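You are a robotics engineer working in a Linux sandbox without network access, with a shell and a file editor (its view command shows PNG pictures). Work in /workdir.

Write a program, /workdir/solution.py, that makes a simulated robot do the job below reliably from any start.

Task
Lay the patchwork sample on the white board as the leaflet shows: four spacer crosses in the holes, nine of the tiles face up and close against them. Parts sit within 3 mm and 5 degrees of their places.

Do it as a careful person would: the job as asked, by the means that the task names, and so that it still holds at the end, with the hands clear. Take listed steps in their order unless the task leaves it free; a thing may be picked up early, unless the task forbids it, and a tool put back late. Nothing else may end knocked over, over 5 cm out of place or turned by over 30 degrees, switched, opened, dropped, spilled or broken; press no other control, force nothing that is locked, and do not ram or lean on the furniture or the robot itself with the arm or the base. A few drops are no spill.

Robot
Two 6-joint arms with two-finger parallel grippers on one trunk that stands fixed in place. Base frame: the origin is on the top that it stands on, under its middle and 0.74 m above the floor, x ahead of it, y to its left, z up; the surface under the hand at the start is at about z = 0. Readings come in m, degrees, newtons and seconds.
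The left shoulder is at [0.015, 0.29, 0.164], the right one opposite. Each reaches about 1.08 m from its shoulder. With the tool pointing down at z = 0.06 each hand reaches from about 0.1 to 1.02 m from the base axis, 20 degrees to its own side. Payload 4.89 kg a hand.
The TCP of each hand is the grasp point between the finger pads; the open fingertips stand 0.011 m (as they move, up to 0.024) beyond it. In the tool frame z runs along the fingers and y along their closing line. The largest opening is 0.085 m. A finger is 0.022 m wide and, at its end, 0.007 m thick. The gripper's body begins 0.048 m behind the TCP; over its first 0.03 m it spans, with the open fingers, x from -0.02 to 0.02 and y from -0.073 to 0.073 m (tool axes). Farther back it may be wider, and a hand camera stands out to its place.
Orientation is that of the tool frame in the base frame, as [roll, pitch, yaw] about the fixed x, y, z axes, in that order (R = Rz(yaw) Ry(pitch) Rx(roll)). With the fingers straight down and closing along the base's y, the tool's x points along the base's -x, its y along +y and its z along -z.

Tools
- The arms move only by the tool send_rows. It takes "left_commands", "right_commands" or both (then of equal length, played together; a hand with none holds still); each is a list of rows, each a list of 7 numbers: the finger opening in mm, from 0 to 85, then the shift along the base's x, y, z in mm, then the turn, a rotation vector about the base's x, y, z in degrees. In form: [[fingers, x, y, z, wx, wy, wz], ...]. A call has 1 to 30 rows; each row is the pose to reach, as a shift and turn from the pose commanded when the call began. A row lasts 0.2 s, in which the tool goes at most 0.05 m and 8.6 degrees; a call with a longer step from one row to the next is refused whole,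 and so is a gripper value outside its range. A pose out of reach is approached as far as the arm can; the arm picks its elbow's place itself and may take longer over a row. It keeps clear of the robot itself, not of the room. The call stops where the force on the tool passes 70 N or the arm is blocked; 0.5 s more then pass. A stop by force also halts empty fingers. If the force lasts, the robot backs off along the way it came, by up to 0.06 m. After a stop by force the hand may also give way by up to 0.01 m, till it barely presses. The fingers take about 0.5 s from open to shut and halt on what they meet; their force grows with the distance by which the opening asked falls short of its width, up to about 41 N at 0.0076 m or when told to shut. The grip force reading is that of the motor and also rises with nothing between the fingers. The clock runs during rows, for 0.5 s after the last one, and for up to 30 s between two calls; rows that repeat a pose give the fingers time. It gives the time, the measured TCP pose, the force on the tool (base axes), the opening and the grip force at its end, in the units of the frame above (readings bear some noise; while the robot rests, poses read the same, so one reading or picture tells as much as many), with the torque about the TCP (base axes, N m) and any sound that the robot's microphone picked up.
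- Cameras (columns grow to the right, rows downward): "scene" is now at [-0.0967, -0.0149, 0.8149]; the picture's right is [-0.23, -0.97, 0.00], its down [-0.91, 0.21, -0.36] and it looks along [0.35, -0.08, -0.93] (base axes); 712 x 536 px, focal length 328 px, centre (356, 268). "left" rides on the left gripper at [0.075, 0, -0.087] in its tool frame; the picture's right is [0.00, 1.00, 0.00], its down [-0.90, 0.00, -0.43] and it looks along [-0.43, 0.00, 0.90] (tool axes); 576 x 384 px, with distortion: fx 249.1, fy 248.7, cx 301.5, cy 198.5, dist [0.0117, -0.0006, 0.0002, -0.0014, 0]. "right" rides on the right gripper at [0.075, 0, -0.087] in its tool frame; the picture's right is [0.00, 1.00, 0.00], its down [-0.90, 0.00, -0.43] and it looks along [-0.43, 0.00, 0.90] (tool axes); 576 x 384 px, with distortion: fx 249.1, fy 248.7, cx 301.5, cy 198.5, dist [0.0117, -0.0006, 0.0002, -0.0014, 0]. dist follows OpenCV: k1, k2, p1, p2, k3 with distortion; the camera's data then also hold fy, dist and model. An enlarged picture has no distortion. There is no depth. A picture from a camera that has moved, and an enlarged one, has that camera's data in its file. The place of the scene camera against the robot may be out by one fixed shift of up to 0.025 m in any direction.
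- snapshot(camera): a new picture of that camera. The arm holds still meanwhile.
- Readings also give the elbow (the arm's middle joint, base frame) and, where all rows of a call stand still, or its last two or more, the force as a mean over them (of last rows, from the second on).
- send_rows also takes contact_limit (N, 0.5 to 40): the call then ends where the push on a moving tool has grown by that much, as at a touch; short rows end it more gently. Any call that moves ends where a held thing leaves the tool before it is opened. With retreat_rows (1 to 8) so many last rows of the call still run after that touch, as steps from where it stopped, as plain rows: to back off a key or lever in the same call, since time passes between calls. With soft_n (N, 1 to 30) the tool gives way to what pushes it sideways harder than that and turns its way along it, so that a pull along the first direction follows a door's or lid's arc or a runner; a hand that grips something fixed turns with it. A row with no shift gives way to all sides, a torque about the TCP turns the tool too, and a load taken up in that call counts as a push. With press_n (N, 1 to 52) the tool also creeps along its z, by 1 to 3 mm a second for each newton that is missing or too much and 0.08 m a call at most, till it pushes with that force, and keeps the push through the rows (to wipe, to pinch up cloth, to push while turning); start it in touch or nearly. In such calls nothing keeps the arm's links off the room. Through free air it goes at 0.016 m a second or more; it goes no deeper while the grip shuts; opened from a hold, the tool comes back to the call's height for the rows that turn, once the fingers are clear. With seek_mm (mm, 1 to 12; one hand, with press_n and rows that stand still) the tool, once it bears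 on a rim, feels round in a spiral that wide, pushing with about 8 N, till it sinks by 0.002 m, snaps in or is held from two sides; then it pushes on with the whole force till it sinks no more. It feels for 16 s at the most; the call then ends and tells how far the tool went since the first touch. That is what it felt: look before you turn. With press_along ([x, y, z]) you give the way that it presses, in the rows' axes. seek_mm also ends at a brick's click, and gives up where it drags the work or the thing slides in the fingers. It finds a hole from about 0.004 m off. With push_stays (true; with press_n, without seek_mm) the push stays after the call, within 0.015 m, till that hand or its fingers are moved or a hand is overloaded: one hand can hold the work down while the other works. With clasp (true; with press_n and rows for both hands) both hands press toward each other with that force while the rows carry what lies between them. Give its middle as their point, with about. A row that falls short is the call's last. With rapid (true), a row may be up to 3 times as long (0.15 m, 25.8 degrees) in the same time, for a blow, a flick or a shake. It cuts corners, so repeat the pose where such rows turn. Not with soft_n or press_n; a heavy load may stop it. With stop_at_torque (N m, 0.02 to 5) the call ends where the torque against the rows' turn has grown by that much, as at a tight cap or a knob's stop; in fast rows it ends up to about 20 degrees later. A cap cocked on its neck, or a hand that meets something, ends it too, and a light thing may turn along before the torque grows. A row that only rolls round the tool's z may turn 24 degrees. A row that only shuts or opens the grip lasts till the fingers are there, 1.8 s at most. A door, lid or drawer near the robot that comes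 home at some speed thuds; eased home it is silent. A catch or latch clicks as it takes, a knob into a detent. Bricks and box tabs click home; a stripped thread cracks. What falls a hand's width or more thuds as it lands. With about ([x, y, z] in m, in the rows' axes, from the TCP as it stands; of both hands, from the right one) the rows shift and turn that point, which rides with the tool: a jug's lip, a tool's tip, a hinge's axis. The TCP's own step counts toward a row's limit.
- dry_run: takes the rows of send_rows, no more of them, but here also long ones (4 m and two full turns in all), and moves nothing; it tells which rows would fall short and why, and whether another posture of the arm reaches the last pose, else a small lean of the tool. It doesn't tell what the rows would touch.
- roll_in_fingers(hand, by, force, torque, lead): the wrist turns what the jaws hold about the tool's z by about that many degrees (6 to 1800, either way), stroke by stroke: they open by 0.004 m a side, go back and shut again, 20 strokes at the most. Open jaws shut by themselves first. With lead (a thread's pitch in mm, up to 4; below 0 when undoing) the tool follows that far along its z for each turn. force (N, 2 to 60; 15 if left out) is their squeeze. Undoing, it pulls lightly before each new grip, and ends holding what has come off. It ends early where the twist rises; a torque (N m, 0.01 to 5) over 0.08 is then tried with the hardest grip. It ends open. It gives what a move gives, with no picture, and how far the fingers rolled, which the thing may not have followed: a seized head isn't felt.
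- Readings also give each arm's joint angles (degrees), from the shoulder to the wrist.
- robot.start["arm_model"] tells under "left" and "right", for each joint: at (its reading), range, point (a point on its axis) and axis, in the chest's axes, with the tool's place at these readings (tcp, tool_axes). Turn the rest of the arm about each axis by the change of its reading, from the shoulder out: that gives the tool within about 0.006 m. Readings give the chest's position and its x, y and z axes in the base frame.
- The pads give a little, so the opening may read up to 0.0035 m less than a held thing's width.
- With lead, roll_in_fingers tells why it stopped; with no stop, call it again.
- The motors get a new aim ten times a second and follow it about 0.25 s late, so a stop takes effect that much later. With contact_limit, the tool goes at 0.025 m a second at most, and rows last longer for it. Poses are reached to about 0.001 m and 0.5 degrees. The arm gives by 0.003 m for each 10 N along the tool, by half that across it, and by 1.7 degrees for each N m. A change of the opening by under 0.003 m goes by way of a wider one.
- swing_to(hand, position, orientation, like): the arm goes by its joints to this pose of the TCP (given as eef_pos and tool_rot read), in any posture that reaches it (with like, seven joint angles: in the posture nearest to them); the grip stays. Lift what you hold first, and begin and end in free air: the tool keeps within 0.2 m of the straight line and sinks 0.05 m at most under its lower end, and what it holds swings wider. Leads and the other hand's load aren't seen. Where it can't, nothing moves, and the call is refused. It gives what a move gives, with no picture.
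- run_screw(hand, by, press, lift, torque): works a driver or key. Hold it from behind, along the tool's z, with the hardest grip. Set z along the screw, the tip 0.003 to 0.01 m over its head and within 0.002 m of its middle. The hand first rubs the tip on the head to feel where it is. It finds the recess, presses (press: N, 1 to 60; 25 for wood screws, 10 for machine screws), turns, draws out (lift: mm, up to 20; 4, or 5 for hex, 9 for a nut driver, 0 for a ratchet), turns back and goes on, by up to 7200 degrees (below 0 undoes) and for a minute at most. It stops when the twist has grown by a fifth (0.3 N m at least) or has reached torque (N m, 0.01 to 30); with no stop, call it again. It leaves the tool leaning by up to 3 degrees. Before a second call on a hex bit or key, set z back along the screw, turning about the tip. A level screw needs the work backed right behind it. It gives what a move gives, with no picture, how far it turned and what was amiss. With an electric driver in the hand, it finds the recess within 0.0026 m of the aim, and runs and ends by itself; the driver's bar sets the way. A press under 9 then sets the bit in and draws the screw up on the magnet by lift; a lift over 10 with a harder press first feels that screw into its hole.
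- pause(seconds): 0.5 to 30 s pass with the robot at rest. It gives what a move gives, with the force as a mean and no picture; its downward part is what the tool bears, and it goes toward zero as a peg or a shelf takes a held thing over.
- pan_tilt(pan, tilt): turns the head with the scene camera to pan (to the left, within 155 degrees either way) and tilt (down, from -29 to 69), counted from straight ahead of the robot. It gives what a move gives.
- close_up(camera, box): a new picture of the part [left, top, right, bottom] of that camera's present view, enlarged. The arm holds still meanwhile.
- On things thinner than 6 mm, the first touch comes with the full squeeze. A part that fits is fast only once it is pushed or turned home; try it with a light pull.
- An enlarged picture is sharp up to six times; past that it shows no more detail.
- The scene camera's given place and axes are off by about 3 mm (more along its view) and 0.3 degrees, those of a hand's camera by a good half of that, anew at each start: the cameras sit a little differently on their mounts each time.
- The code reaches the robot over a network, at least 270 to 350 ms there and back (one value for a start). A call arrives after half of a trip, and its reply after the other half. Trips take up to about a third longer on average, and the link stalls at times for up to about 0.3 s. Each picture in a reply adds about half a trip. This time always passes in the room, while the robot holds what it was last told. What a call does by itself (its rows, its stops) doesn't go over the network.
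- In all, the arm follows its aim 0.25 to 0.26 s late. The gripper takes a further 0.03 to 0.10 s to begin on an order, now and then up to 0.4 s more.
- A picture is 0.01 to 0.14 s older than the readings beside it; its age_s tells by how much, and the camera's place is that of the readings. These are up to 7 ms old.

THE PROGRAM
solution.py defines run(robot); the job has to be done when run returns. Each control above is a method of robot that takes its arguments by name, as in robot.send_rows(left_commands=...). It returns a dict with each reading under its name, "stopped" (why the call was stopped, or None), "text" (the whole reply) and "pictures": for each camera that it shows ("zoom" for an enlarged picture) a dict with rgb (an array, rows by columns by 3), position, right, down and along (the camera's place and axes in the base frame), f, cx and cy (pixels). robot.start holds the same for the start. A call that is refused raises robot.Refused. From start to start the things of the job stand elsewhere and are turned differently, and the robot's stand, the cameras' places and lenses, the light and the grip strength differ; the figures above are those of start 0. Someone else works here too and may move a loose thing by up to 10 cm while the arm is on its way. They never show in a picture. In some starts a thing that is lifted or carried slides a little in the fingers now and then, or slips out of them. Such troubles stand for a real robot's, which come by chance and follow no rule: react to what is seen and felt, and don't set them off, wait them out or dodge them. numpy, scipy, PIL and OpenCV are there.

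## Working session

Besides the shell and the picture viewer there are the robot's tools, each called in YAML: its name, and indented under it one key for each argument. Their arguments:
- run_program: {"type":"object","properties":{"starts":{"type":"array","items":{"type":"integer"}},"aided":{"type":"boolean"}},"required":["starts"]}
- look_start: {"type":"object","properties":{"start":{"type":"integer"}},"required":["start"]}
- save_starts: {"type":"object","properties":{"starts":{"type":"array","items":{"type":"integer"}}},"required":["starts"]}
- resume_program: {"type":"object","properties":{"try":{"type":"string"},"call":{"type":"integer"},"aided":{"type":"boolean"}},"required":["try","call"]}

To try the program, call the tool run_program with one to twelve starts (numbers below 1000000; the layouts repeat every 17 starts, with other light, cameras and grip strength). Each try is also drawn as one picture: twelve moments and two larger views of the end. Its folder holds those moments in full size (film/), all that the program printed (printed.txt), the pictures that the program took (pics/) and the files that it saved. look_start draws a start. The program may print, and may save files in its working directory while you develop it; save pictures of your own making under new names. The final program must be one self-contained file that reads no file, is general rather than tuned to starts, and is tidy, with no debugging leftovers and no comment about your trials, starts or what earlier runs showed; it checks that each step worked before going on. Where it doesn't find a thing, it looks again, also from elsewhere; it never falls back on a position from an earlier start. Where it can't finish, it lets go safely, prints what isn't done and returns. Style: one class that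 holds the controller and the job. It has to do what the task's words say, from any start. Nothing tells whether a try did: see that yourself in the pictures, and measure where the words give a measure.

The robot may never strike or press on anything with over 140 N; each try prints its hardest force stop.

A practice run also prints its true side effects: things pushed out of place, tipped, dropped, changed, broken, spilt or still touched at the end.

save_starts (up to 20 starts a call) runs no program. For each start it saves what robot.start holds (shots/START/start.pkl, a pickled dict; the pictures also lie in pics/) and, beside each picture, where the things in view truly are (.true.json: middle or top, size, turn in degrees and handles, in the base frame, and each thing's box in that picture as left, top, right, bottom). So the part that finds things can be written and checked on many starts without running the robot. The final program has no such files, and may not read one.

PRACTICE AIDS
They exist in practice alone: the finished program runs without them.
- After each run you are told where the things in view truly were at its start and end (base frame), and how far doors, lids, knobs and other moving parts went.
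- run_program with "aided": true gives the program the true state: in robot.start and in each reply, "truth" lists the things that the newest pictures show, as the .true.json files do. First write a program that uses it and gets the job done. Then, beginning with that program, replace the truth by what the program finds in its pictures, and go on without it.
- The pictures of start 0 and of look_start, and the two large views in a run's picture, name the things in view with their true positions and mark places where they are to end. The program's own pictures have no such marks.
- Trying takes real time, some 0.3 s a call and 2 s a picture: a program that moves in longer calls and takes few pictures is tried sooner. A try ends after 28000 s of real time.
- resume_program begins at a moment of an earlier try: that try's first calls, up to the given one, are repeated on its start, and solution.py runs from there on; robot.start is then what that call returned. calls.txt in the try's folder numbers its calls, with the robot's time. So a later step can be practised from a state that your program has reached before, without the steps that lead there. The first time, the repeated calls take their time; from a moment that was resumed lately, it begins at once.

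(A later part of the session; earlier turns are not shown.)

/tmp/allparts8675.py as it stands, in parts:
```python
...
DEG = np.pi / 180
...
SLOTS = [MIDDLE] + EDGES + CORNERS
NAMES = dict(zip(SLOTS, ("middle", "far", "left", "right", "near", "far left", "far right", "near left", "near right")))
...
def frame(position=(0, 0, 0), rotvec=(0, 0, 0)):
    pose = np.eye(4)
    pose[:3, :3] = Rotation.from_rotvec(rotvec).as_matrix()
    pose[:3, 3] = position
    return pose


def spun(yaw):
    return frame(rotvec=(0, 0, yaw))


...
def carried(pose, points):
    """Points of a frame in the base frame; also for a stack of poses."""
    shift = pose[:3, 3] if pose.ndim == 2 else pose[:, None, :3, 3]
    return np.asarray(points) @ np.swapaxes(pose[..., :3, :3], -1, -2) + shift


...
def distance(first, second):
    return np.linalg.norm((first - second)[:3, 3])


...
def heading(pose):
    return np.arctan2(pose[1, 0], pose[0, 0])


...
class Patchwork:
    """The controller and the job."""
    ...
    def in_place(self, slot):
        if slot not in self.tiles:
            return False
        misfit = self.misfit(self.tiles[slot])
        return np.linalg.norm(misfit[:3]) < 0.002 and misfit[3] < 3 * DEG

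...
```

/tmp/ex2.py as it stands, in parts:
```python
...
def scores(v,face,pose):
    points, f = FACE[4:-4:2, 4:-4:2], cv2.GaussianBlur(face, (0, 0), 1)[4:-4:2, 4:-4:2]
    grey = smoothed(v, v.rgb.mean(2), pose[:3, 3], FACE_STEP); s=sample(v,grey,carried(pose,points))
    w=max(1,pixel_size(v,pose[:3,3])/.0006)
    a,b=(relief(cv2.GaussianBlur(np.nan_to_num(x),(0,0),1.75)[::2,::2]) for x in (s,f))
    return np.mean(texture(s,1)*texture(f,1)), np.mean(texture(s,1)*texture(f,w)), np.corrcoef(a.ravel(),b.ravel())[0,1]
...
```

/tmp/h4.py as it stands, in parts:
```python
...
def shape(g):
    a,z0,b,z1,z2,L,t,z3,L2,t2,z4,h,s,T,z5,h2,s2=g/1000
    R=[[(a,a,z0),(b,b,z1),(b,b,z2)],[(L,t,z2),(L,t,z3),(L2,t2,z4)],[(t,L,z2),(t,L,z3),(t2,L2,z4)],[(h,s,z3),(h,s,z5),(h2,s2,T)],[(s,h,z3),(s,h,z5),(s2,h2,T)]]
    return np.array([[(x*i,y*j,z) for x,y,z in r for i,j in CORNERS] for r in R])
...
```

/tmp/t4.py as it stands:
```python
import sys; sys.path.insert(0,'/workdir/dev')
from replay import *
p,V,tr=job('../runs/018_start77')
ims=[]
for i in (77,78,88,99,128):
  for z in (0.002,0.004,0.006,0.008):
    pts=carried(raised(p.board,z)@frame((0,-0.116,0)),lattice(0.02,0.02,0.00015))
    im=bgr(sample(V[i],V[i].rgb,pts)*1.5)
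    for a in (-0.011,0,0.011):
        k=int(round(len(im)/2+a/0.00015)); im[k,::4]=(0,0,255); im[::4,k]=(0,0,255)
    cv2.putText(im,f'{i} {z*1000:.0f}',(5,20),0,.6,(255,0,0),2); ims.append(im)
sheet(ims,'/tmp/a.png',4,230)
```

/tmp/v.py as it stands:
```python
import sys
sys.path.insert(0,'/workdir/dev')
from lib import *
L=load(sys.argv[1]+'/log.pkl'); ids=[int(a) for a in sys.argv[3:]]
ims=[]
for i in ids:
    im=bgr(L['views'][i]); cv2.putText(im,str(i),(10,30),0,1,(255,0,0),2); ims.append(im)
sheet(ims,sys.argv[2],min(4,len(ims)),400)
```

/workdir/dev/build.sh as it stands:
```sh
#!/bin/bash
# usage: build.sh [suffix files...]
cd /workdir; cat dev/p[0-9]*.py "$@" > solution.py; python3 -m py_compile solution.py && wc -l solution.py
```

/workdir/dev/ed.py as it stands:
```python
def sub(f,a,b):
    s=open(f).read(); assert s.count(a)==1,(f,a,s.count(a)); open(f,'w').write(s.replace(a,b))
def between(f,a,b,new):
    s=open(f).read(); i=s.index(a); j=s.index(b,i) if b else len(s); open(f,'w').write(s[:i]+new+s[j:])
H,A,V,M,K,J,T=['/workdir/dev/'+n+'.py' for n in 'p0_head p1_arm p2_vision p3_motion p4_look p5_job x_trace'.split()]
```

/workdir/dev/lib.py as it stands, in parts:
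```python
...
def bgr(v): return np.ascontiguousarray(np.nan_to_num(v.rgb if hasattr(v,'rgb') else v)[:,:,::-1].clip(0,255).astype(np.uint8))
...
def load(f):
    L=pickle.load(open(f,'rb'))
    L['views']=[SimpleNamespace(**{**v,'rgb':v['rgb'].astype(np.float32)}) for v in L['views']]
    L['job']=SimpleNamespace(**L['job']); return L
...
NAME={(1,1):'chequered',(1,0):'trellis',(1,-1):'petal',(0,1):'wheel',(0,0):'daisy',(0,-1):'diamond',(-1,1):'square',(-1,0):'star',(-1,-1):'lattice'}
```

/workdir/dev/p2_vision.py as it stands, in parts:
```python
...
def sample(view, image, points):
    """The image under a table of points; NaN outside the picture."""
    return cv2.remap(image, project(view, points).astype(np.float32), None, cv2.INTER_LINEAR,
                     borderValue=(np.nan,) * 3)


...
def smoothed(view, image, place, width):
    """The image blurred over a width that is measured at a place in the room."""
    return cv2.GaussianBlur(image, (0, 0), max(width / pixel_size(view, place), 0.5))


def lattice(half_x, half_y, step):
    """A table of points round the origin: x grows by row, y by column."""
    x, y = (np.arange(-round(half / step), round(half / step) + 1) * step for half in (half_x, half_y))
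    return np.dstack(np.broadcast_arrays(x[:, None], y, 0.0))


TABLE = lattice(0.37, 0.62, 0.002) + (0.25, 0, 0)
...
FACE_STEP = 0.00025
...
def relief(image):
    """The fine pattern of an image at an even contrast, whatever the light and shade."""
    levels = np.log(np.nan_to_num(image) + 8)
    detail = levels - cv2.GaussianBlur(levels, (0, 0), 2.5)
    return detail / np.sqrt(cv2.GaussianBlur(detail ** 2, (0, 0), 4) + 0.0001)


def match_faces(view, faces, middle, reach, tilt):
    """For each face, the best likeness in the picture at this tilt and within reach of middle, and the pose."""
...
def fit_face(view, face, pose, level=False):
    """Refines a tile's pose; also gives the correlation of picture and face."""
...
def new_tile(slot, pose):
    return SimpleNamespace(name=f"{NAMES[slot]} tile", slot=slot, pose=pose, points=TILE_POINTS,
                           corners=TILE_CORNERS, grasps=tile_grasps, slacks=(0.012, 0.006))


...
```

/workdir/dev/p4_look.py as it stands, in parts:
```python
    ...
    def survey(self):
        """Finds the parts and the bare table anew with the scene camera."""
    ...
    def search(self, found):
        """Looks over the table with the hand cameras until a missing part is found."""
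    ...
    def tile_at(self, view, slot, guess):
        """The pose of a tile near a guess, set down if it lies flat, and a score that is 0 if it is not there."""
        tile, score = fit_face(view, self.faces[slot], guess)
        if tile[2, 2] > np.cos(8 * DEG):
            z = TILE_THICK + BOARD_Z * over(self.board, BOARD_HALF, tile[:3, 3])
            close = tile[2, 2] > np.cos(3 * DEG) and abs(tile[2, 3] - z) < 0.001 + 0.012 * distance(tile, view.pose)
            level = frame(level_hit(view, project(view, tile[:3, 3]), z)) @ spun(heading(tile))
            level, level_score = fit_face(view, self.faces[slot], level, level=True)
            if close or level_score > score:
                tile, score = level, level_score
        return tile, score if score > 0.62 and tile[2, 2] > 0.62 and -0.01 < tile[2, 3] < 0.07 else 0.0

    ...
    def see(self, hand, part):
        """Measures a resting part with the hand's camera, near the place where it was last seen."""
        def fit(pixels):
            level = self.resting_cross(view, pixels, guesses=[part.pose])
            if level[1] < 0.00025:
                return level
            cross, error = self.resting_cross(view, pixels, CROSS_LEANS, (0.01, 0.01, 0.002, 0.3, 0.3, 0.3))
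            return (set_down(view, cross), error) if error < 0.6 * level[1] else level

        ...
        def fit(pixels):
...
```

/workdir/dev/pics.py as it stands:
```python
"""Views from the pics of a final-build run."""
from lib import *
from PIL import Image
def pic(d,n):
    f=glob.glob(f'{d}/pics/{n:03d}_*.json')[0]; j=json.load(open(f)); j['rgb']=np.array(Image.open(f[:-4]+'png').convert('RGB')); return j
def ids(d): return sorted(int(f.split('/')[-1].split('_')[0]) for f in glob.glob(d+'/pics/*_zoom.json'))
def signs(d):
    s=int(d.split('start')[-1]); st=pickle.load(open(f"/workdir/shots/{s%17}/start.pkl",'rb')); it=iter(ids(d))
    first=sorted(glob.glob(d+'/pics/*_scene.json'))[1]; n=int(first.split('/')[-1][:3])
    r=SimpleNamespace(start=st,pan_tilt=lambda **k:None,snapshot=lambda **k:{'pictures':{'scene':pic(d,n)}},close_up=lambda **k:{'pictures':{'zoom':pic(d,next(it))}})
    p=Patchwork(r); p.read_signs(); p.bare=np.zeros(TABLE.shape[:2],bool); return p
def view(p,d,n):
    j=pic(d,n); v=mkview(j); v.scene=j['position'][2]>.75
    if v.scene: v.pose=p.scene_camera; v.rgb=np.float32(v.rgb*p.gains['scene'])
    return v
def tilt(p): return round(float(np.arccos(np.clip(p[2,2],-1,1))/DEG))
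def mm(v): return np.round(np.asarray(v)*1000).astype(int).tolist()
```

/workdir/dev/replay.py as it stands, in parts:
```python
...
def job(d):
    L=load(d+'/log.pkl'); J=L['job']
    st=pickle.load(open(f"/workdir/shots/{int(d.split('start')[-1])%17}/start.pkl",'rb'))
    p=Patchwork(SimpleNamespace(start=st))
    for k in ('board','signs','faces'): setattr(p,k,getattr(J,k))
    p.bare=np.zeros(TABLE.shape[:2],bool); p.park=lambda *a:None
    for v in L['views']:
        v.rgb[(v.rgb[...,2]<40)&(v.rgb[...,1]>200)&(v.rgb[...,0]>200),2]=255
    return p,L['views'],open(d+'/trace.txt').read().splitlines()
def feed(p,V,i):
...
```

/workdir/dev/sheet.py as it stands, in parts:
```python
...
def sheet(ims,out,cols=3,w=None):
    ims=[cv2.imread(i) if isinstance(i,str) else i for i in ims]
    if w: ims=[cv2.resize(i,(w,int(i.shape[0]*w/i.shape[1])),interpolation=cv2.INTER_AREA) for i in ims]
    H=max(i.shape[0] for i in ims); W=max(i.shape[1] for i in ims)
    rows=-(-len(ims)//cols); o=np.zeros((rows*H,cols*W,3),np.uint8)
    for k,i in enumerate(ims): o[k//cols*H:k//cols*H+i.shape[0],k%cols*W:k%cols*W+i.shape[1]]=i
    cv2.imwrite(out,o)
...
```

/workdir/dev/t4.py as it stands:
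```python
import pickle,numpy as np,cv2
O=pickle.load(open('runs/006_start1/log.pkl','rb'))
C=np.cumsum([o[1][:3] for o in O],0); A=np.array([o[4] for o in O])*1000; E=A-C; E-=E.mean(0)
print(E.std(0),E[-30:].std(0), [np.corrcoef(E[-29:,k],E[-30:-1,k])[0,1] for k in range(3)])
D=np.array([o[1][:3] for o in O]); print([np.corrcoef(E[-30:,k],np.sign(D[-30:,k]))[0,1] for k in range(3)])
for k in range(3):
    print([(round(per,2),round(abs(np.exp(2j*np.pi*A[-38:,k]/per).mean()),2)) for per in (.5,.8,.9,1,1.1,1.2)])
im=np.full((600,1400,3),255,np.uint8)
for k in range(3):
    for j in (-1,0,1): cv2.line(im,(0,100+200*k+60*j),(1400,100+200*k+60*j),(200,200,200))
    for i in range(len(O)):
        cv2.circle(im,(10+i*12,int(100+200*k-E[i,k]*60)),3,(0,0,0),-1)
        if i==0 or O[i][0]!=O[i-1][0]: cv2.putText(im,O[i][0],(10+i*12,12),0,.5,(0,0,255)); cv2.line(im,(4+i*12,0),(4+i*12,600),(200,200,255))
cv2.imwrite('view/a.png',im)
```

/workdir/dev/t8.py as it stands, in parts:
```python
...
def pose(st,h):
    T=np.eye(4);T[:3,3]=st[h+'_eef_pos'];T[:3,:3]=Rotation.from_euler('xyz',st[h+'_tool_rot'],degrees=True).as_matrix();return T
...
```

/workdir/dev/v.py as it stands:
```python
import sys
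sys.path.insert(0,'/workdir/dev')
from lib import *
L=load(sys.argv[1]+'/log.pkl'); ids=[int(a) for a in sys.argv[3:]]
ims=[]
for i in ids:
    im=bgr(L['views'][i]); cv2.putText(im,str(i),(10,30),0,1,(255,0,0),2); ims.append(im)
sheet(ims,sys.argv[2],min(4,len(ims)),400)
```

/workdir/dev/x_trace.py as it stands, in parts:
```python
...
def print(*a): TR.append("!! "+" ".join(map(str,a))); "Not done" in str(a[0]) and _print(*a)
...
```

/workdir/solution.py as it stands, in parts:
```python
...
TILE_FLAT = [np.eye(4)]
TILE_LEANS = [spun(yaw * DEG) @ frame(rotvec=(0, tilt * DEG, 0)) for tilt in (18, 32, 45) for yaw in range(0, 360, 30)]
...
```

View /workdir/view/a.png

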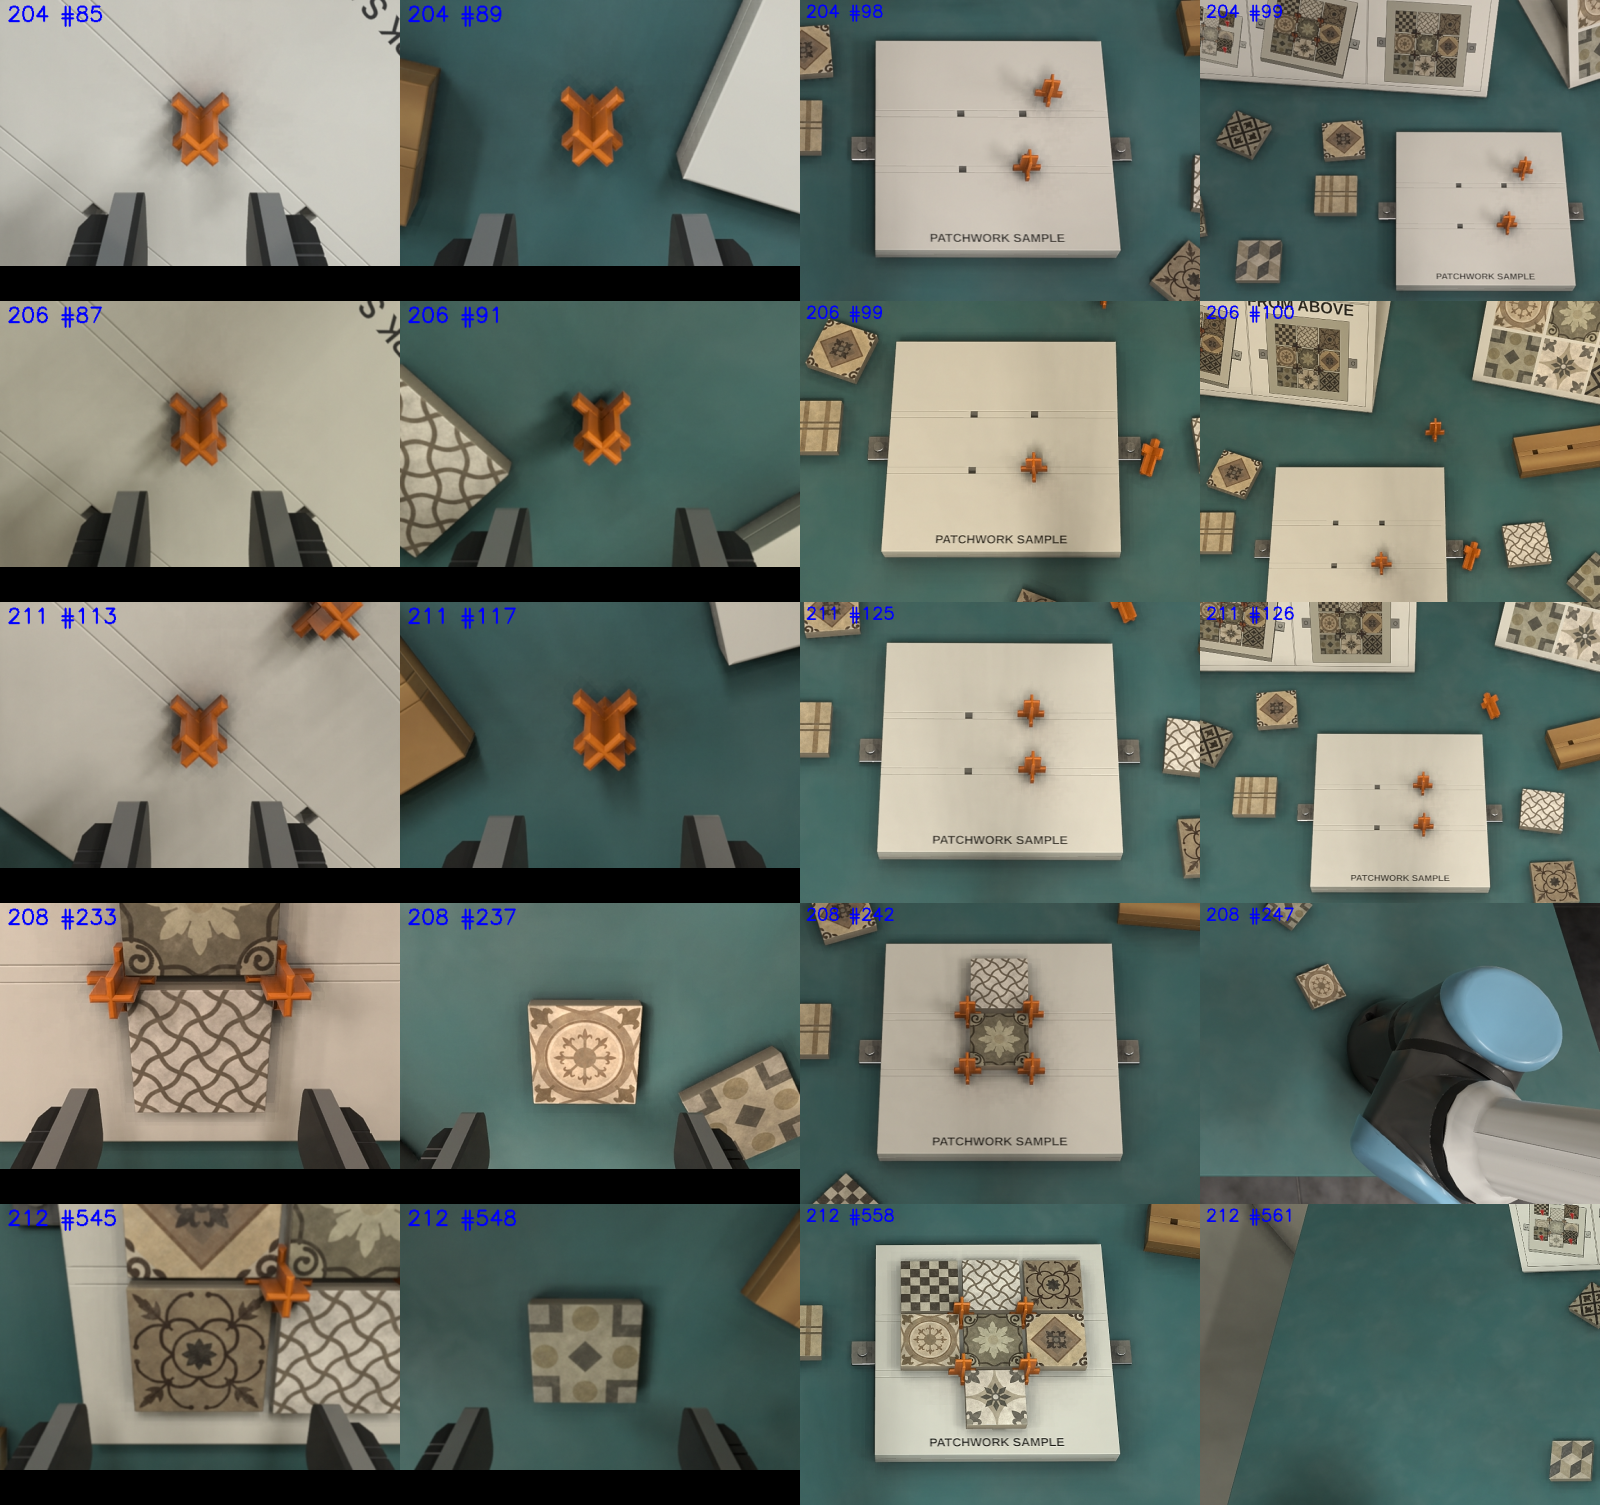

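```bash
cd /workdir; grep -B3 -E "NOT REACHED.*contact_limit': 5" runs/01[5-9]_*/trace.txt | grep -E "plan|NOT REACHED" | sed -E 's/stopped in row ([0-9]+).*tool got/row \1/; s/cpu.*//; s/runs\///; s/\/trace.txt//' | cut -c1-230; grep -c . /dev/null; ls runs/020_start208/film | tr '\n' ' '; cat runs/020_start208/pics/$(ls runs/020_start208/pics | grep -E "^2[0-9]+_zoom.json" | sed -n 1p) >/dev/null
```

```text
015_start19: 315.1 #136 send NOT REACHED right {'contact_limit': 5} row 14 off [-0.5, 0.8, 1.1] [-0.1, -0.2, 0.3] force [0.3, 0.0, -0.1]
015_start20: 200.6 #85 send NOT REACHED right {'contact_limit': 5} row 14 off [0.2, 1.0, 2.2] [-0.0, 0.1, -0.0] force [-0.4, -0.1, 0.8]
015_start20: 289.9 #118 send NOT REACHED left {'contact_limit': 5} row 14 off [-0.7, -0.1, 2.5] [-0.3, -0.4, 0.2] force [-0.6, -0.8, 0.2]
015_start20: 660.5 #263 send NOT REACHED right {'contact_limit': 5} row 11 off [-0.7, 0.2, 1.8] [0.5, 0.2, 0.2] force [0.2, 0.1, 0.6]
016_start35: 305.7 #132 send NOT REACHED right {'contact_limit': 5} row 14 off [0.5, -0.1, 0.1] [-0.0, -0.0, -0.0] force [0.1, 0.0, 0.9]
018_start77- 956.4 #351 plan cross at [352.9, -70.5, 12.4] right park 55 lean 0.0 w 35 open 41 free -0.5 cost 38.3 goal [-66.0, -55.9, 12.4] 
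018_start77: 973.9 #356 send NOT REACHED right {'contact_limit': 5} row 14 off [0.9, 1.5, 7.4] [-0.2, 0.1, -0.4] force [1.0, 0.6, 1.7]
018_start77-1023.7 #373 plan cross at [353.1, -70.6, 12.4] right park 55 lean 0.0 w 35 open 47 free -1.1 cost 37.9 goal [-66.0, -55.9, 12.4] 
018_start77:1041.8 #379 send NOT REACHED right {'contact_limit': 5} row 14 off [0.2, -1.0, 6.8] [-0.1, 0.2, 0.3] force [0.1, 0.0, 1.3]
018_start77-1098.5 #396 plan cross at [352.9, -70.5, 12.4] left park 55 lean 0.0 w 35 open 41 free -0.5 cost 38.4 goal [-66.0, 88.1, 12.4] 
018_start77:1121.7 #402 send NOT REACHED left {'contact_limit': 5} row 13 off [-1.5, -1.3, 7.8] [0.3, 0.5, -0.5] force [0.1, 0.1, 1.7]
019_start100-1317.5 #494 plan cross at [186.2, -211.2, 12.4] left park 55 lean 0.0 w 12 open 32 free -0.5 cost 34.0 goal [-86.4, 62.6, 12.4] 
019_start100:1342.7 #499 send NOT REACHED left {'contact_limit': 5} row 13 off [1.0, -1.0, 7.5] [-0.1, 0.2, -0.0] force [0.2, 0.2, 0.1]
019_start85: 333.3 #125 send NOT REACHED right {'contact_limit': 5} row 6 off [-0.3, 1.0, 14.3] [0.1, -0.2, -0.1] force [0.1, -0.6, -0.6]
019_start85: 344.5 #129 send NOT REACHED right {'contact_limit': 5} row 14 off [1.2, -0.8, 1.9] [-0.2, 0.1, 0.3] force [0.4, -0.3, -0.1]
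019_start96- 583.9 #220 plan cross at [310.6, -101.0, 33.6] right park 55 lean 30.0 w 12 open 24 free 2.3 cost 10.6 goal [-86.3, -63.0, 15.6] 
019_start96: 619.9 #228 send NOT REACHED right {'contact_limit': 5} row 11 off [-0.1, -0.3, -1.7] [-0.1, -0.2, 0.1] force [-0.3, -0.3, 0.3]
019_start99- 676.1 #265 plan cross at [465.4, -56.8, 9.0] right park 55 lean 0.0 w 12 open 32 free 13.0 cost 1.8 goal [28.0, -28.0, -9.0] 
019_start99- 676.1 #265 plan cross at [312.5, 67.4, 30.4] left park 55 lean 42.0 w 12 open 32 free 4.5 cost 2.3 goal [28.0, 28.0, -9.0] 
019_start99: 716.8 #272 send NOT REACHED left {'contact_limit': 5} row 11 off [-0.2, 0.5, -2.2] [-0.2, -0.0, -0.3] force [-0.6, 0.7, 1.4]
0
00_0s.png 01_32s.png 02_76s.png 03_110s.png 04_186s.png 05_294s.png 06_416s.png 07_640s.png 08_750s.png 09_877s.png 10_1085s.png 11_1228s.png 
```

```bash
cd /workdir; cat > dev/retile.py <<'E'
"""old (bak020) vs present tile perception on logged surveys and close looks"""
import sys,re; sys.path.insert(0,'/workdir/dev')
from lib import *
cv2.setNumThreads(1)
OLD={}; exec(''.join(open(f).read() for f in sorted(glob.glob('/workdir/dev/bak020/p[0-9]*.py'))),OLD)
def tilt(p): return round(float(np.arccos(np.clip(p[2,2],-1,1))/DEG))
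def mm(v): return np.round(np.asarray(v)*1000).astype(int).tolist()
def mk(v):
    w=SimpleNamespace(**{**v,'rgb':v['rgb'].astype(np.float32)}); return w
for d in sys.argv[1:]:
    L=pickle.load(open(d+'/log.pkl','rb')); J=L['job']; V=L['views']
    st=pickle.load(open(f"/workdir/shots/{int(d.split('start')[-1])%17}/start.pkl",'rb'))
    P=[C(SimpleNamespace(start=st)) for C in (OLD['Patchwork'],Patchwork)]; T=[0,0]; n=0; told=set(); m=0
    for p in P:
        for k in ('board','signs','faces'): setattr(p,k,J[k])
        p.park=p.note_crosses=p.note_bare=lambda *a:None; p.bare=np.zeros(TABLE.shape[:2],bool)
    f=lambda t:t and mm(t.pose[:3,3])+[tilt(t.pose)]
    tr=open(d+'/trace.txt').read().splitlines()
    first=True
    for i,v in enumerate(V):
        if 'survey' in v['by'] and 'look_round' in v['by'] and (first or any(f"{v['t']:6.1f}" in l and 'survey' in l and 'misfits []' not in l for l in tr)):
            first=False; n+=1
            for k,p in enumerate(P):
                it=iter(V[i:]); p.look=lambda *a:mk(next(it)); p.tiles={}; t=time.process_time(); p.survey(); T[k]+=time.process_time()-t
            for s in SLOTS:
                a,b=(p.tiles.get(s) for p in P)
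                if (a is None)!=(b is None) or a and (distance(a.pose,b.pose)>.0015 or abs(tilt(a.pose)-tilt(b.pose))>3 or P[0].in_place(s)!=P[1].in_place(s)):
                    msg=f"{NAME[s]} old {f(a)} new {f(b)} inplace {P[0].in_place(s)} {P[1].in_place(s)}"
                    if msg not in told: print(d[5:],'survey',i,msg,flush=True); told.add(msg)
    p=P[1]
    for l in tr:
        q=re.search(r'see v(\d+) (.*) tile (\[.*?\]) tilt (\S+) change (\[.*?\]) (\[.*?\])',l)
        if not q or float(q[4])>1: continue
        slot=[k for k,x in NAMES.items() if x==q[2]][0]; pos=np.array(eval(q[3]))/1000; part=new_tile(slot,frame(pos-np.array(eval(q[5]))/1000))
        p.look=lambda *a:mk(V[int(q[1])]); m+=1
        try:
            p.see('left',part)
            if np.linalg.norm(part.pose[:3,3]-pos)>.0004: print(d[5:],'see',q[1],NAME[slot],mm(pos),f(part),flush=True)
        except Trouble as e: print(d[5:],'see',q[1],e,flush=True)
    print(d,n,'surveys',np.round(np.array(T)/n,1),m,'sees',flush=True); del L,V
E
(OMP_NUM_THREADS=1 python3 dev/retile.py runs/017_start* runs/018_start* > /tmp/o1.txt 2>&1 & OMP_NUM_THREADS=1 python3 dev/retile.py runs/019_start* > /tmp/o2.txt 2>&1; wait); cat /tmp/o1.txt /tmp/o2.txt | cut -c1-150
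```

```text
Still running in the background as job /tmp/bash_jobs.1000/b6ce92707bd5 (pid 8796).
```

```bash
cat /tmp/o1.txt /tmp/o2.txt | cut -c1-150
```

```text
runs/017_start51 2 surveys [5.2 4.5] 26 sees
017_start52 survey 17 trellis old [291, -217, 10, 0] new [295, -231, 10, 0] inplace False False
runs/017_start52 2 surveys [4.4 4.2] 26 sees
runs/017_start54 3 surveys [4.1 3.8] 25 sees
runs/017_start55 4 surveys [4.8 4.8] 25 sees
017_start57 survey 17 trellis old [314, -192, 10, 0] new [308, -205, 10, 0] inplace False False
runs/017_start57 2 surveys [4.5 4.5] 26 sees
runs/017_start58 4 surveys [4.2 4.2] 27 sees
017_start59 see 57 the left tile is not where it was
runs/017_start59 3 surveys [4.3 3.7] 29 sees
runs/017_start60 3 surveys [4.4 4.1] 29 sees
runs/017_start61 2 surveys [4.5 4.3] 23 sees
runs/017_start63 5 surveys [4.2 4. ] 26 sees
runs/017_start66 3 surveys [4.  4.3] 26 sees
runs/017_start67 3 surveys [4.8 3.9] 26 sees
runs/018_start68 4 surveys [4.6 4.1] 24 sees
018_start70 survey 17 petal old None new [100, 17, 10, 0] inplace False False
runs/018_start70 12 surveys [11.9 12.1] 8 sees
runs/018_start71 8 surveys [4.7 4.5] 23 sees
018_start73 survey 17 lattice old [415, 227, 10, 0] new [404, 242, 10, 0] inplace False False
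runs/018_start73 3 surveys [5.9 5.8] 25 sees
018_start76 survey 17 chequered old [228, 82, 10, 0] new [222, 75, 10, 0] inplace False False
runs/018_start76 10 surveys [10.2 11.1] 8 sees
runs/018_start77 1 surveys [7.2 6.1] 0 sees
018_start79 survey 17 trellis old [287, -202, 10, 0] new [284, -217, 10, 0] inplace False False
018_start79 survey 86 wheel old [270, 8, 28, 0] new [270, 8, 28, 0] inplace True False
runs/018_start79 5 surveys [5.4 4.7] 24 sees
runs/018_start80 6 surveys [4.5 4.3] 25 sees
runs/018_start81 3 surveys [4.4 4.3] 22 sees
018_start82 survey 17 chequered old [31, 229, 10, 0] new [17, 251, 10, 0] inplace False False
runs/018_start82 5 surveys [4.5 4.6] 28 sees
runs/019_start100 10 surveys [10.7 12.6] 2 sees
runs/019_start101 13 surveys [6.5 6.6] 35 sees
019_start85 survey 126 diamond old [375, -55, 32, 28] new [371, -55, 39, 28] inplace False False
runs/019_start85 9 surveys [8.6 9.1] 28 sees
019_start86 survey 17 trellis old [291, -217, 10, 0] new [295, -231, 10, 0] inplace False False
019_start86 survey 104 petal old [373, -126, 26, 13] new [374, -126, 24, 12] inplace False False
runs/019_start86 9 surveys [5.5 5.9] 25 sees
019_start87 survey 17 petal old None new [100, 17, 10, 0] inplace False False
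019_start87 survey 184 star old [235, 177, 14, 25] new [235, 176, 15, 25] inplace False False
019_start87 survey 239 square old [218, -68, 16, 23] new [219, -68, 13, 23] inplace False False
runs/019_start87 10 surveys [ 9.9 10.2] 25 sees
019_start88 survey 167 petal old [375, -89, 15, 12] new [375, -88, 17, 12] inplace False False
runs/019_start88 12 surveys [5.2 4.8] 29 sees
019_start90 survey 93 trellis old [230, -188, 10, 0] new [227, -202, 10, 0] inplace False False
runs/019_start90 11 surveys [6.8 5.9] 26 sees
019_start93 survey 17 chequered old [228, 82, 10, 0] new [222, 76, 10, 0] inplace False False
runs/019_start93 4 surveys [7.4 8.6] 28 sees
019_start94 survey 85 trellis old [334, -67, 29, 22] new [337, -81, 19, 22] inplace False False
```

```bash
cd /workdir; grep -n -B2 -A4 "see v57 " runs/017_start59/trace.txt | cut -c1-200; python3 dev/v.py runs/017_start59 view/a.png 57 58
```

```text
82- 736.6 #331 see v56 far tile [376.6, -99.7, 28.0] tilt 0.0 change [0.4, 0.2, -0.0] [0.0, 0.0, 0.1]
83- 736.6 #331 plan left tile at [179.6, -386.9, 10.0] left park 55 lean 15.0 w 52 open 64 free 9.0 cost 8.9 goal [0.0, 56.3, 10.0] cpu 0.5
84: 753.3 #337 see v57 left tile [178.8, -387.2, 10.0] tilt 0.0 change [-0.8, -0.3, 0.0] [0.0, 0.0, 0.0]
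85- 762.6 #341 settle [-0.5, -0.1, -0.1] [-0.2, -0.0, -0.1]
86- 774.5 #347 held v58 [-0.2, 0.0, 0.1] [-0.0, 0.1, 0.0] gap 0.0521 F [0.12, 0.27, -0.62]
87- 780.0 #350 settle [0.1, -0.4, 0.1] [-0.0, 0.2, -0.0]
88- 794.3 #358 lower True off [0.1, 0.5, 0.1] [-0.0, -0.0, -0.1]
```

View /workdir/view/a.png

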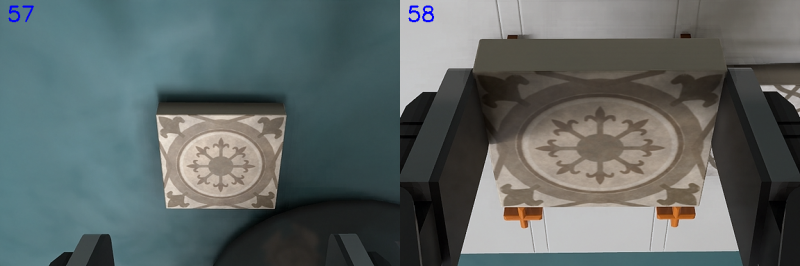

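```bash
cd /workdir; cat > /tmp/t.py <<'E'
import sys; sys.path.insert(0,'/workdir/dev')
from replay import *
p,V,tr=job('runs/017_start59'); v=V[57]; s=(0,1); at=np.array([.1796,-.3869,.01])
sc,g=match_faces(v,{s:p.faces[s]},at,.02,np.eye(4))[s]; print(sc,mm(g[:3,3]),heading(g)/DEG)
t,k=fit_face(v,p.faces[s],g); print(k,mm(t[:3,3]),tilt(t),heading(t)/DEG); print(p.tile_at(v,s,g)[1])
for dy in (-45,-5,5,45):
    t,k=fit_face(v,p.faces[s],g@spun(dy*DEG)); print(dy,k,mm(t[:3,3]),tilt(t),heading(t)/DEG)
step=5*FACE_STEP; grey=smoothed(v,v.rgb.mean(2),at,.7*step)
a=relief(sample(v,grey,carried(g,lattice(.046,.046,step)))); b=relief(cv2.GaussianBlur(p.faces[s],(0,0),3.5)[4:-4:5,4:-4:5])
sheet([bgr(np.dstack([cv2.resize(x,None,fx=6,fy=6)*60+128]*3)) for x in (a,np.pad(b,17))],'view/a.png',2,450)
E
OMP_NUM_THREADS=1 python3 /tmp/t.py; tail -n +20 /tmp/o2.txt; tail -3 /tmp/o1.txt
```

```text
0.7133129835128784 [178, -387, 10] 25.0
0.5954236 [178, -387, 8] 0 26.997130625144777
0.0
-45 0.95626867 [179, -387, 10] 0 -17.87491656159459
-5 0.5741578 [177, -387, 8] 0 23.384599416006886
5 0.5951838 [178, -387, 8] 0 27.202981989826863
45 0.948436 [179, -387, 10] 0 72.0790793221637
018_start83 survey 101 star old [214, -100, 28, 0] new [217, -102, 20, 44] inplace True False
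018_start83 survey 101 square old [206, -60, 27, 14] new [204, -59, 32, 15] inplace False False
runs/018_start83 7 surveys [6.  7.6] 22 sees
```

View /workdir/view/a.png

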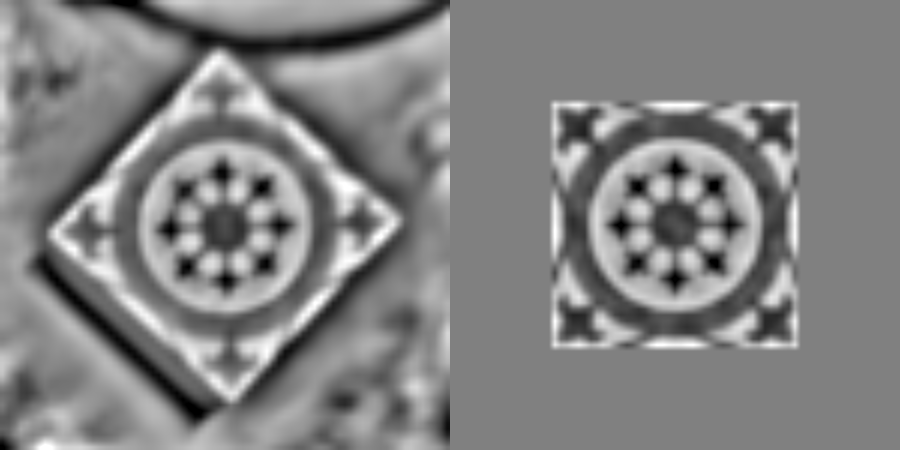

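```bash
cd /workdir/dev; kill -- -$(cat /tmp/bash_jobs.1000/b6ce92707bd5/pid) 2>/dev/null; cat > /tmp/e.py <<'E'
from ed import *
sub(K,'''        tile, score = fit_face(view, self.faces[slot], guess)
        if tile[2, 2] > np.cos(8''','''        guesses = (guess, guess @ spun(np.pi / 4))  # a round pattern looks much the same after an eighth of a turn
        tile, score = max((fit_face(view, self.faces[slot], pose) for pose in guesses), key=lambda fit: fit[1])
        if tile[2, 2] > np.cos(8''')
E
PYTHONPATH=. python3 /tmp/e.py; cd ..; cat > /tmp/t.py <<'E'
import sys; sys.path.insert(0,'/workdir/dev')
from pics import *
cv2.setNumThreads(1)
mk=lambda v:SimpleNamespace(**{**v,'rgb':v['rgb'].astype(np.float32)})
for a in sys.argv[1:]:
    d,i=a.split(':'); i=int(i); L=pickle.load(open(f'runs/{d}/log.pkl','rb')); J=L['job']; V=L['views']
    p=Patchwork(SimpleNamespace(start=pickle.load(open(f"/workdir/shots/{int(d.split('start')[-1])%17}/start.pkl",'rb'))))
    for k in ('board','signs','faces'): setattr(p,k,J[k])
    p.park=p.note_crosses=lambda *a:None; it=iter(V[i:]); p.look=lambda *a:mk(next(it)); out={}
    def tile_at(v,s,g):
        t,sc=Patchwork.tile_at(p,v,s,g)
        if sc: out.setdefault(s,[]).append(f"{'C' if 'look_round' in v.by else ''}{sc:.2f} {mm(t[:3,3])} t{tilt(t)}")
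        return t,sc
    p.tile_at=tile_at; p.survey()
    for s,o in out.items():
        if len(o)>1 or 't0' not in o[0]: print(a,NAME[s],' | '.join(o),flush=True)
    del L,V
E
(OMP_NUM_THREADS=1 python3 /tmp/t.py 018_start83:101 019_start85:126 019_start86:104 019_start88:167 018_start70:17 > /tmp/o1.txt 2>&1 & OMP_NUM_THREADS=1 python3 /tmp/t.py 019_start87:184 019_start87:239 019_start94:85 018_start82:17 > /tmp/o2.txt 2>&1; wait; cat /tmp/o1.txt /tmp/o2.txt); grep -h -E "see v(13[3-4]) " runs/019_start85/trace.txt; grep -h -E "see v(9[2-3]) " runs/019_start94/trace.txt
```

```text
018_start83:101 star 0.75 [214, -100, 28] t0 | 0.77 [214, -100, 28] t0 | C0.80 [214, -100, 28] t0 | C0.80 [215, -101, 24] t45 | C0.77 [214, -100, 28] t0 | C0.80 [217, -102, 20] t44
018_start83:101 square 0.84 [206, -60, 27] t14 | 0.96 [204, -59, 32] t15
019_start85:126 diamond C0.93 [375, -55, 32] t28 | C0.95 [372, -55, 36] t28 | C0.95 [371, -55, 39] t28
019_start86:104 petal 0.95 [374, -126, 24] t12
019_start88:167 petal 0.93 [375, -88, 17] t12
019_start87:184 star 0.99 [235, 176, 15] t25
019_start87:239 square 0.92 [219, -68, 13] t23
019_start94:85 trellis 0.97 [337, -81, 19] t22
019_start94:85 star 0.81 [201, 399, 10] t0 | 0.96 [201, 399, 10] t0
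018_start82:17 daisy 0.78 [201, 344, 10] t0 | 0.94 [201, 344, 10] t0
018_start82:17 chequered 0.65 [31, 229, 10] t0 | 0.99 [17, 251, 10] t0
1473.2 #584 see v133 right tile [367.3, -54.3, 44.1] tilt 28.5 change [-7.5, 1.1, 11.9] [-0.4, 0.7, -0.4]
1478.9 #587 see v134 right tile [367.2, -54.5, 44.2] tilt 28.7 change [-0.2, -0.2, 0.1] [-0.1, 0.1, -0.0]
 971.0 #378 see v92 far tile [336.0, -67.9, 24.5] tilt 21.9 change [2.4, -0.7, -4.4] [-0.3, -0.1, 0.1]
 977.2 #381 see v93 far tile [335.9, -67.9, 24.3] tilt 21.9 change [-0.1, -0.0, -0.2] [0.0, -0.0, -0.0]
```

```bash
cd /workdir; grep -A12 -E "see v92 " runs/019_start94/trace.txt | cut -c1-220; python3 dev/v.py runs/019_start94 view/a.png 85 92 94 95
```

```text
 971.0 #378 see v92 far tile [336.0, -67.9, 24.5] tilt 21.9 change [2.4, -0.7, -4.4] [-0.3, -0.1, 0.1]
 971.0 #378 plan far tile at [336.0, -67.9, 24.5] right park 55 lean 21.9 w 52 open 64 free 2.9 cost 1.0 goal [56.3, 0.0, 10.0] cpu 2.8
 977.2 #381 see v93 far tile [335.9, -67.9, 24.3] tilt 21.9 change [-0.1, -0.0, -0.2] [0.0, -0.0, -0.0]
 997.0 #391 settle [0.0, 0.5, -0.2] [-0.2, 0.1, -0.2]
!! INJECTED drop of far tile at [25.2, -92.1, 65.3]
!! Trouble with the far tile: the right arm did not get through: dropped.
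1013.7 #404 survey tiles 9 crosses [([292.0, 21.8, 26.5], (0.0)), ([292.3, 77.4, 26.5], (0.0)), ([348.1, 77.9, 26.5], (0.0)), ([348.4, 22.0, 26.5], (0.0))] misfits [((0, 0), [0.5, 0.2, 0.0], (0.2))] cpu 10.5
1013.7 #404 plan far tile at [347.7, -82.5, 11.1] right park 55 lean 8.5 w 52 open 64 free 3.9 cost 2.2 goal [56.3, 0.0, 10.0] cpu 3.3
1038.2 #408 see v101 far tile [345.9, -82.1, 14.0] tilt 9.0 change [-1.8, 0.4, 2.8] [0.4, 0.5, 0.1]
1043.8 #410 settle [0.1, 0.3, 0.1] [0.1, 0.0, -0.4]
1054.1 #415 held v102 [-0.0, -0.1, 0.3] [0.0, -0.2, 0.0] gap 0.0522 F [0.04, 0.0, -0.64]
1057.8 #417 settle [-0.5, 0.8, 0.0] [-0.1, -0.2, -0.2]
1071.5 #425 lower True off [0.0, 0.4, 0.0] [0.0, -0.3, -0.2]
```

View /workdir/view/a.png

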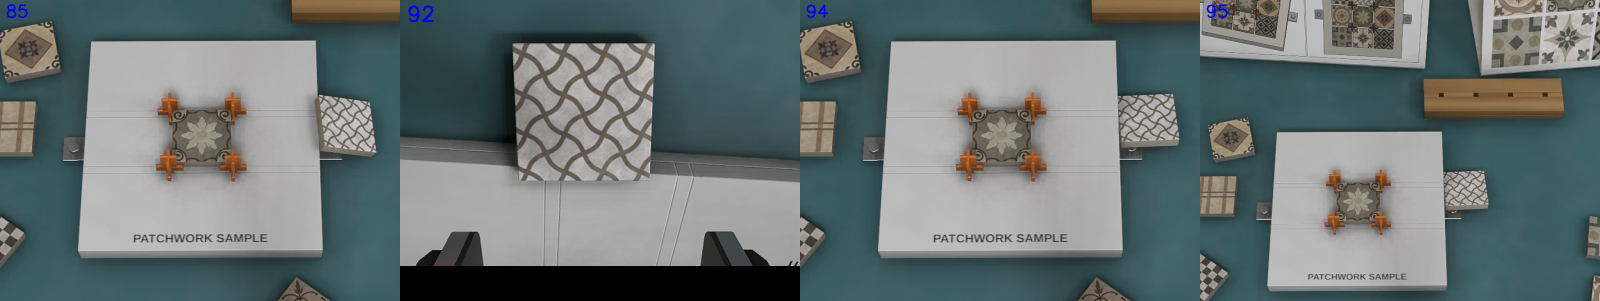

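```bash
cd /workdir/dev; cat > /tmp/e.py <<'E'
from ed import *
between(K,'''                for likeness, guess in sorted((match''','''                    if score > scores[slot]:''','''                best = sorted((match[slot] for match in matches), key=lambda one: -one[0])[:4]
                for tile, score in (self.tile_at(view, slot, guess) for likeness, guess in best if likeness > 0.3):
                    score -= 0.05 * (tile[2, 2] < 0.99)  # from afar, a flat tile may also pass for a leaning one
''')
E
PYTHONPATH=. python3 /tmp/e.py; ./build.sh; awk 'length>120{print FILENAME": "FNR": "length}' ../solution.py; cd ..
cat > /tmp/t.py <<'E'
import sys,re; sys.path.insert(0,'/workdir/dev')
from pics import *
cv2.setNumThreads(1)
mk=lambda v:SimpleNamespace(**{**v,'rgb':v['rgb'].astype(np.float32)})
rng=np.random.default_rng(1); S=[]
for d in sys.argv[1:]:
    L=pickle.load(open(d+'/log.pkl','rb')); J=L['job']; V=L['views']
    p=Patchwork(SimpleNamespace(start=pickle.load(open(f"/workdir/shots/{int(d.split('start')[-1])%17}/start.pkl",'rb'))))
    for k in ('board','signs','faces'): setattr(p,k,J[k])
    p.note_bare=lambda *a:None
    def tile_at(v,s,g):
        r=Patchwork.tile_at(p,v,s,g); S.append(r[1]); return r
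    p.tile_at=tile_at
    for l in open(d+'/trace.txt'):
        q=re.search(r'see v(\d+) (.*) tile (\[.*?\]) tilt (\S+) change (\[.*?\]) (\[.*?\])',l)
        if not q: continue
        slot=[k for k,x in NAMES.items() if x==q[2]][0]; pos=np.array(eval(q[3]))/1000; v=mk(V[int(q[1])]); p.look=lambda *a:v
        prior=frame(pos+np.r_[rng.uniform(-.012,.012,2),0],(0,0,rng.uniform(0,6)))
        if float(q[4])>1:
            g=max((match_faces(v,{slot:p.faces[slot]},pos,.02,t)[slot] for t in TILE_FLAT+TILE_LEANS),key=lambda x:x[0])[1]
            prior=fit_face(v,p.faces[slot],g)[0]; prior[:3,3]=pos
        part=new_tile(slot,prior)
        try:
            p.see('left',part)
            if np.linalg.norm(part.pose[:3,3]-pos)>.0006: print(d[5:],q[1],NAME[slot],mm(pos),q[4],'new',mm(part.pose[:3,3]),tilt(part.pose),f'{S[-1]:.2f}',flush=True)
        except Trouble as e: print(d[5:],q[1],e,flush=True)
    del L,V
print(len(S),np.percentile(S,[0,1,5,50]))
E
(OMP_NUM_THREADS=1 timeout 570 python3 /tmp/t.py runs/017_start* runs/018_start* > /tmp/o1.txt 2>&1 & OMP_NUM_THREADS=1 timeout 570 python3 /tmp/t.py runs/019_start* > /tmp/o2.txt 2>&1; wait; cat /tmp/o1.txt /tmp/o2.txt)
```

```text
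1554 solution.py
017_start63 92 lattice [388, 137, 16] 12.5 new [387, 136, 13] 45 0.76
018_start82 78 chequered [21, 243, 10] 0.0 new [16, 251, 10] 0 0.98
018_start82 109 lattice [209, 96, 32] 9.1 new [209, 96, 31] 50 0.72
018_start82 110 lattice [209, 96, 32] 9.1 new [209, 96, 31] 51 0.72
018_start83 66 the left tile is not where it was
018_start83 84 the right tile is not where it was
559 [0.     0.8504 0.9157 0.9687]
019_start85 134 the right tile is not where it was
019_start86 154 lattice [339, 70, 23] 22.5 new [340, 69, 21] 43 0.69
019_start88 152 chequered [313, 136, 19] 16.1 new [314, 133, 11] 40 0.83
019_start88 175 petal [364, -87, 34] 13.7 new [365, -87, 30] 44 0.66
019_start90 130 the left tile is not where it was
019_start90 141 the right tile is not where it was
019_start90 175 petal [250, -184, 14] 7.4 new [250, -182, 9] 46 0.68
019_start94 72 the middle tile is not where it was
019_start94 92 trellis [336, -68, 24] 21.9 new [337, -81, 19] 22 0.97
019_start94 93 trellis [336, -68, 24] 21.9 new [337, -81, 19] 22 0.97
019_start96 102 the middle tile is not where it was
019_start96 128 the left tile is not where it was
360 [0.     0.     0.8878 0.9687]
```

```bash
cd /workdir; python3 - <<'E'
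s=open('/tmp/t.py').read()
s=s.replace("if not q: continue","if not q or float(q[4])<=1: continue")
a=s.index("            g=max("); b=s.index("        part=new_tile")
s=s[:a]+"""            G=sorted((match_faces(v,{slot:p.faces[slot]},pos,.02,t)[slot] for t in TILE_FLAT+TILE_LEANS),key=lambda x:-x[0])
            F=[Patchwork.tile_at(p,v,slot,g) for _,g in G[:14]]; k=int(np.argmax([f[1] for f in F])); k0=min(i for i,f in enumerate(F) if f[1]>F[k][1]-.02)
            prior=F[k][0]@frame(rotvec=rng.normal(0,.03,3)); prior[:3,3]=pos+rng.normal(0,.003,3); print('   rank',k0,'tilt',tilt(F[k][0]),'logged',q[4],end='\\n' if k0>3 else '\\r')
"""+s[b:]
open('/tmp/t4.py','w').write(s)
E
(OMP_NUM_THREADS=1 timeout 570 python3 /tmp/t4.py runs/017_start63 runs/018_start* runs/019_start10* > /tmp/o1.txt 2>&1 & OMP_NUM_THREADS=1 timeout 570 python3 /tmp/t4.py runs/019_start[89]* > /tmp/o2.txt 2>&1; wait; cat /tmp/o1.txt /tmp/o2.txt | sed 's/.*\r//')
```

```text
   rank 5 tilt 10 logged 10.5
   rank 9 tilt 27 logged 27.3
   rank 6 tilt 27 logged 27.3
   rank 4 tilt 26 logged 25.8
   rank 12 tilt 19 logged 19.1
20 [0.9643 0.9643 0.9645 0.9832]
   rank 7 tilt 29 logged 28.7
   rank 4 tilt 23 logged 22.8
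   rank 4 tilt 7 logged 6.8
   rank 5 tilt 7 logged 6.5
   rank 8 tilt 9 logged 8.5
   rank 11 tilt 9 logged 8.8
   rank 11 tilt 9 logged 8.8
   rank 7 tilt 29 logged 29.2
   rank 8 tilt 29 logged 29.2
68 [0.827  0.8313 0.8969 0.9785]
```

```bash
cd /workdir/dev; cat > /tmp/e.py <<'E'
from ed import *
sub(K,'key=lambda one: -one[0])[:4]','key=lambda one: -one[0])[:10]')
sub(K,'''score -= 0.05 * (tile[2, 2] < 0.99)  # from afar, a flat tile may also pass for a leaning one''','''score -= 0.17 * (1 - tile[2, 2])  # from afar two tilts look alike; the lesser is the likelier''')
E
PYTHONPATH=. python3 /tmp/e.py; ./build.sh; awk 'length>120{print FILENAME": "FNR": "length}' ../solution.py; cd ..
python3 - <<'E'
s=open('dev/retile.py').read()
s=s.replace("(first or any(f\"{v['t']:6.1f}\" in l and 'survey' in l and 'misfits []' not in l for l in tr))","any(f\"{v['t']:6.1f}\" in l and 'survey' in l and 'tile' in tr[j-1] and '!!' in tr[j-1] for j,l in enumerate(tr))")
s=s.replace("for l in tr:\n        q=","for l in []:\n        q=").replace("np.array(T)/n","np.array(T)/max(n,1)")
s=s.replace("distance(a.pose,b.pose)>.0015","distance(a.pose,b.pose)>.005")
open('/tmp/retile2.py','w').write(s)
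E
(OMP_NUM_THREADS=1 python3 /tmp/retile2.py runs/019_start9[0369] runs/019_start97 runs/019_start101 runs/018_start8* > /tmp/o1.txt 2>&1 & OMP_NUM_THREADS=1 python3 /tmp/retile2.py runs/019_start8* runs/019_start94 runs/018_start7[013] runs/018_start7[69] > /tmp/o2.txt 2>&1; wait); cat /tmp/o1.txt /tmp/o2.txt | cut -c1-150
```

```text
1554 solution.py
Still running in the background as job /tmp/bash_jobs.1000/895e3c79d24a (pid 9288).
```

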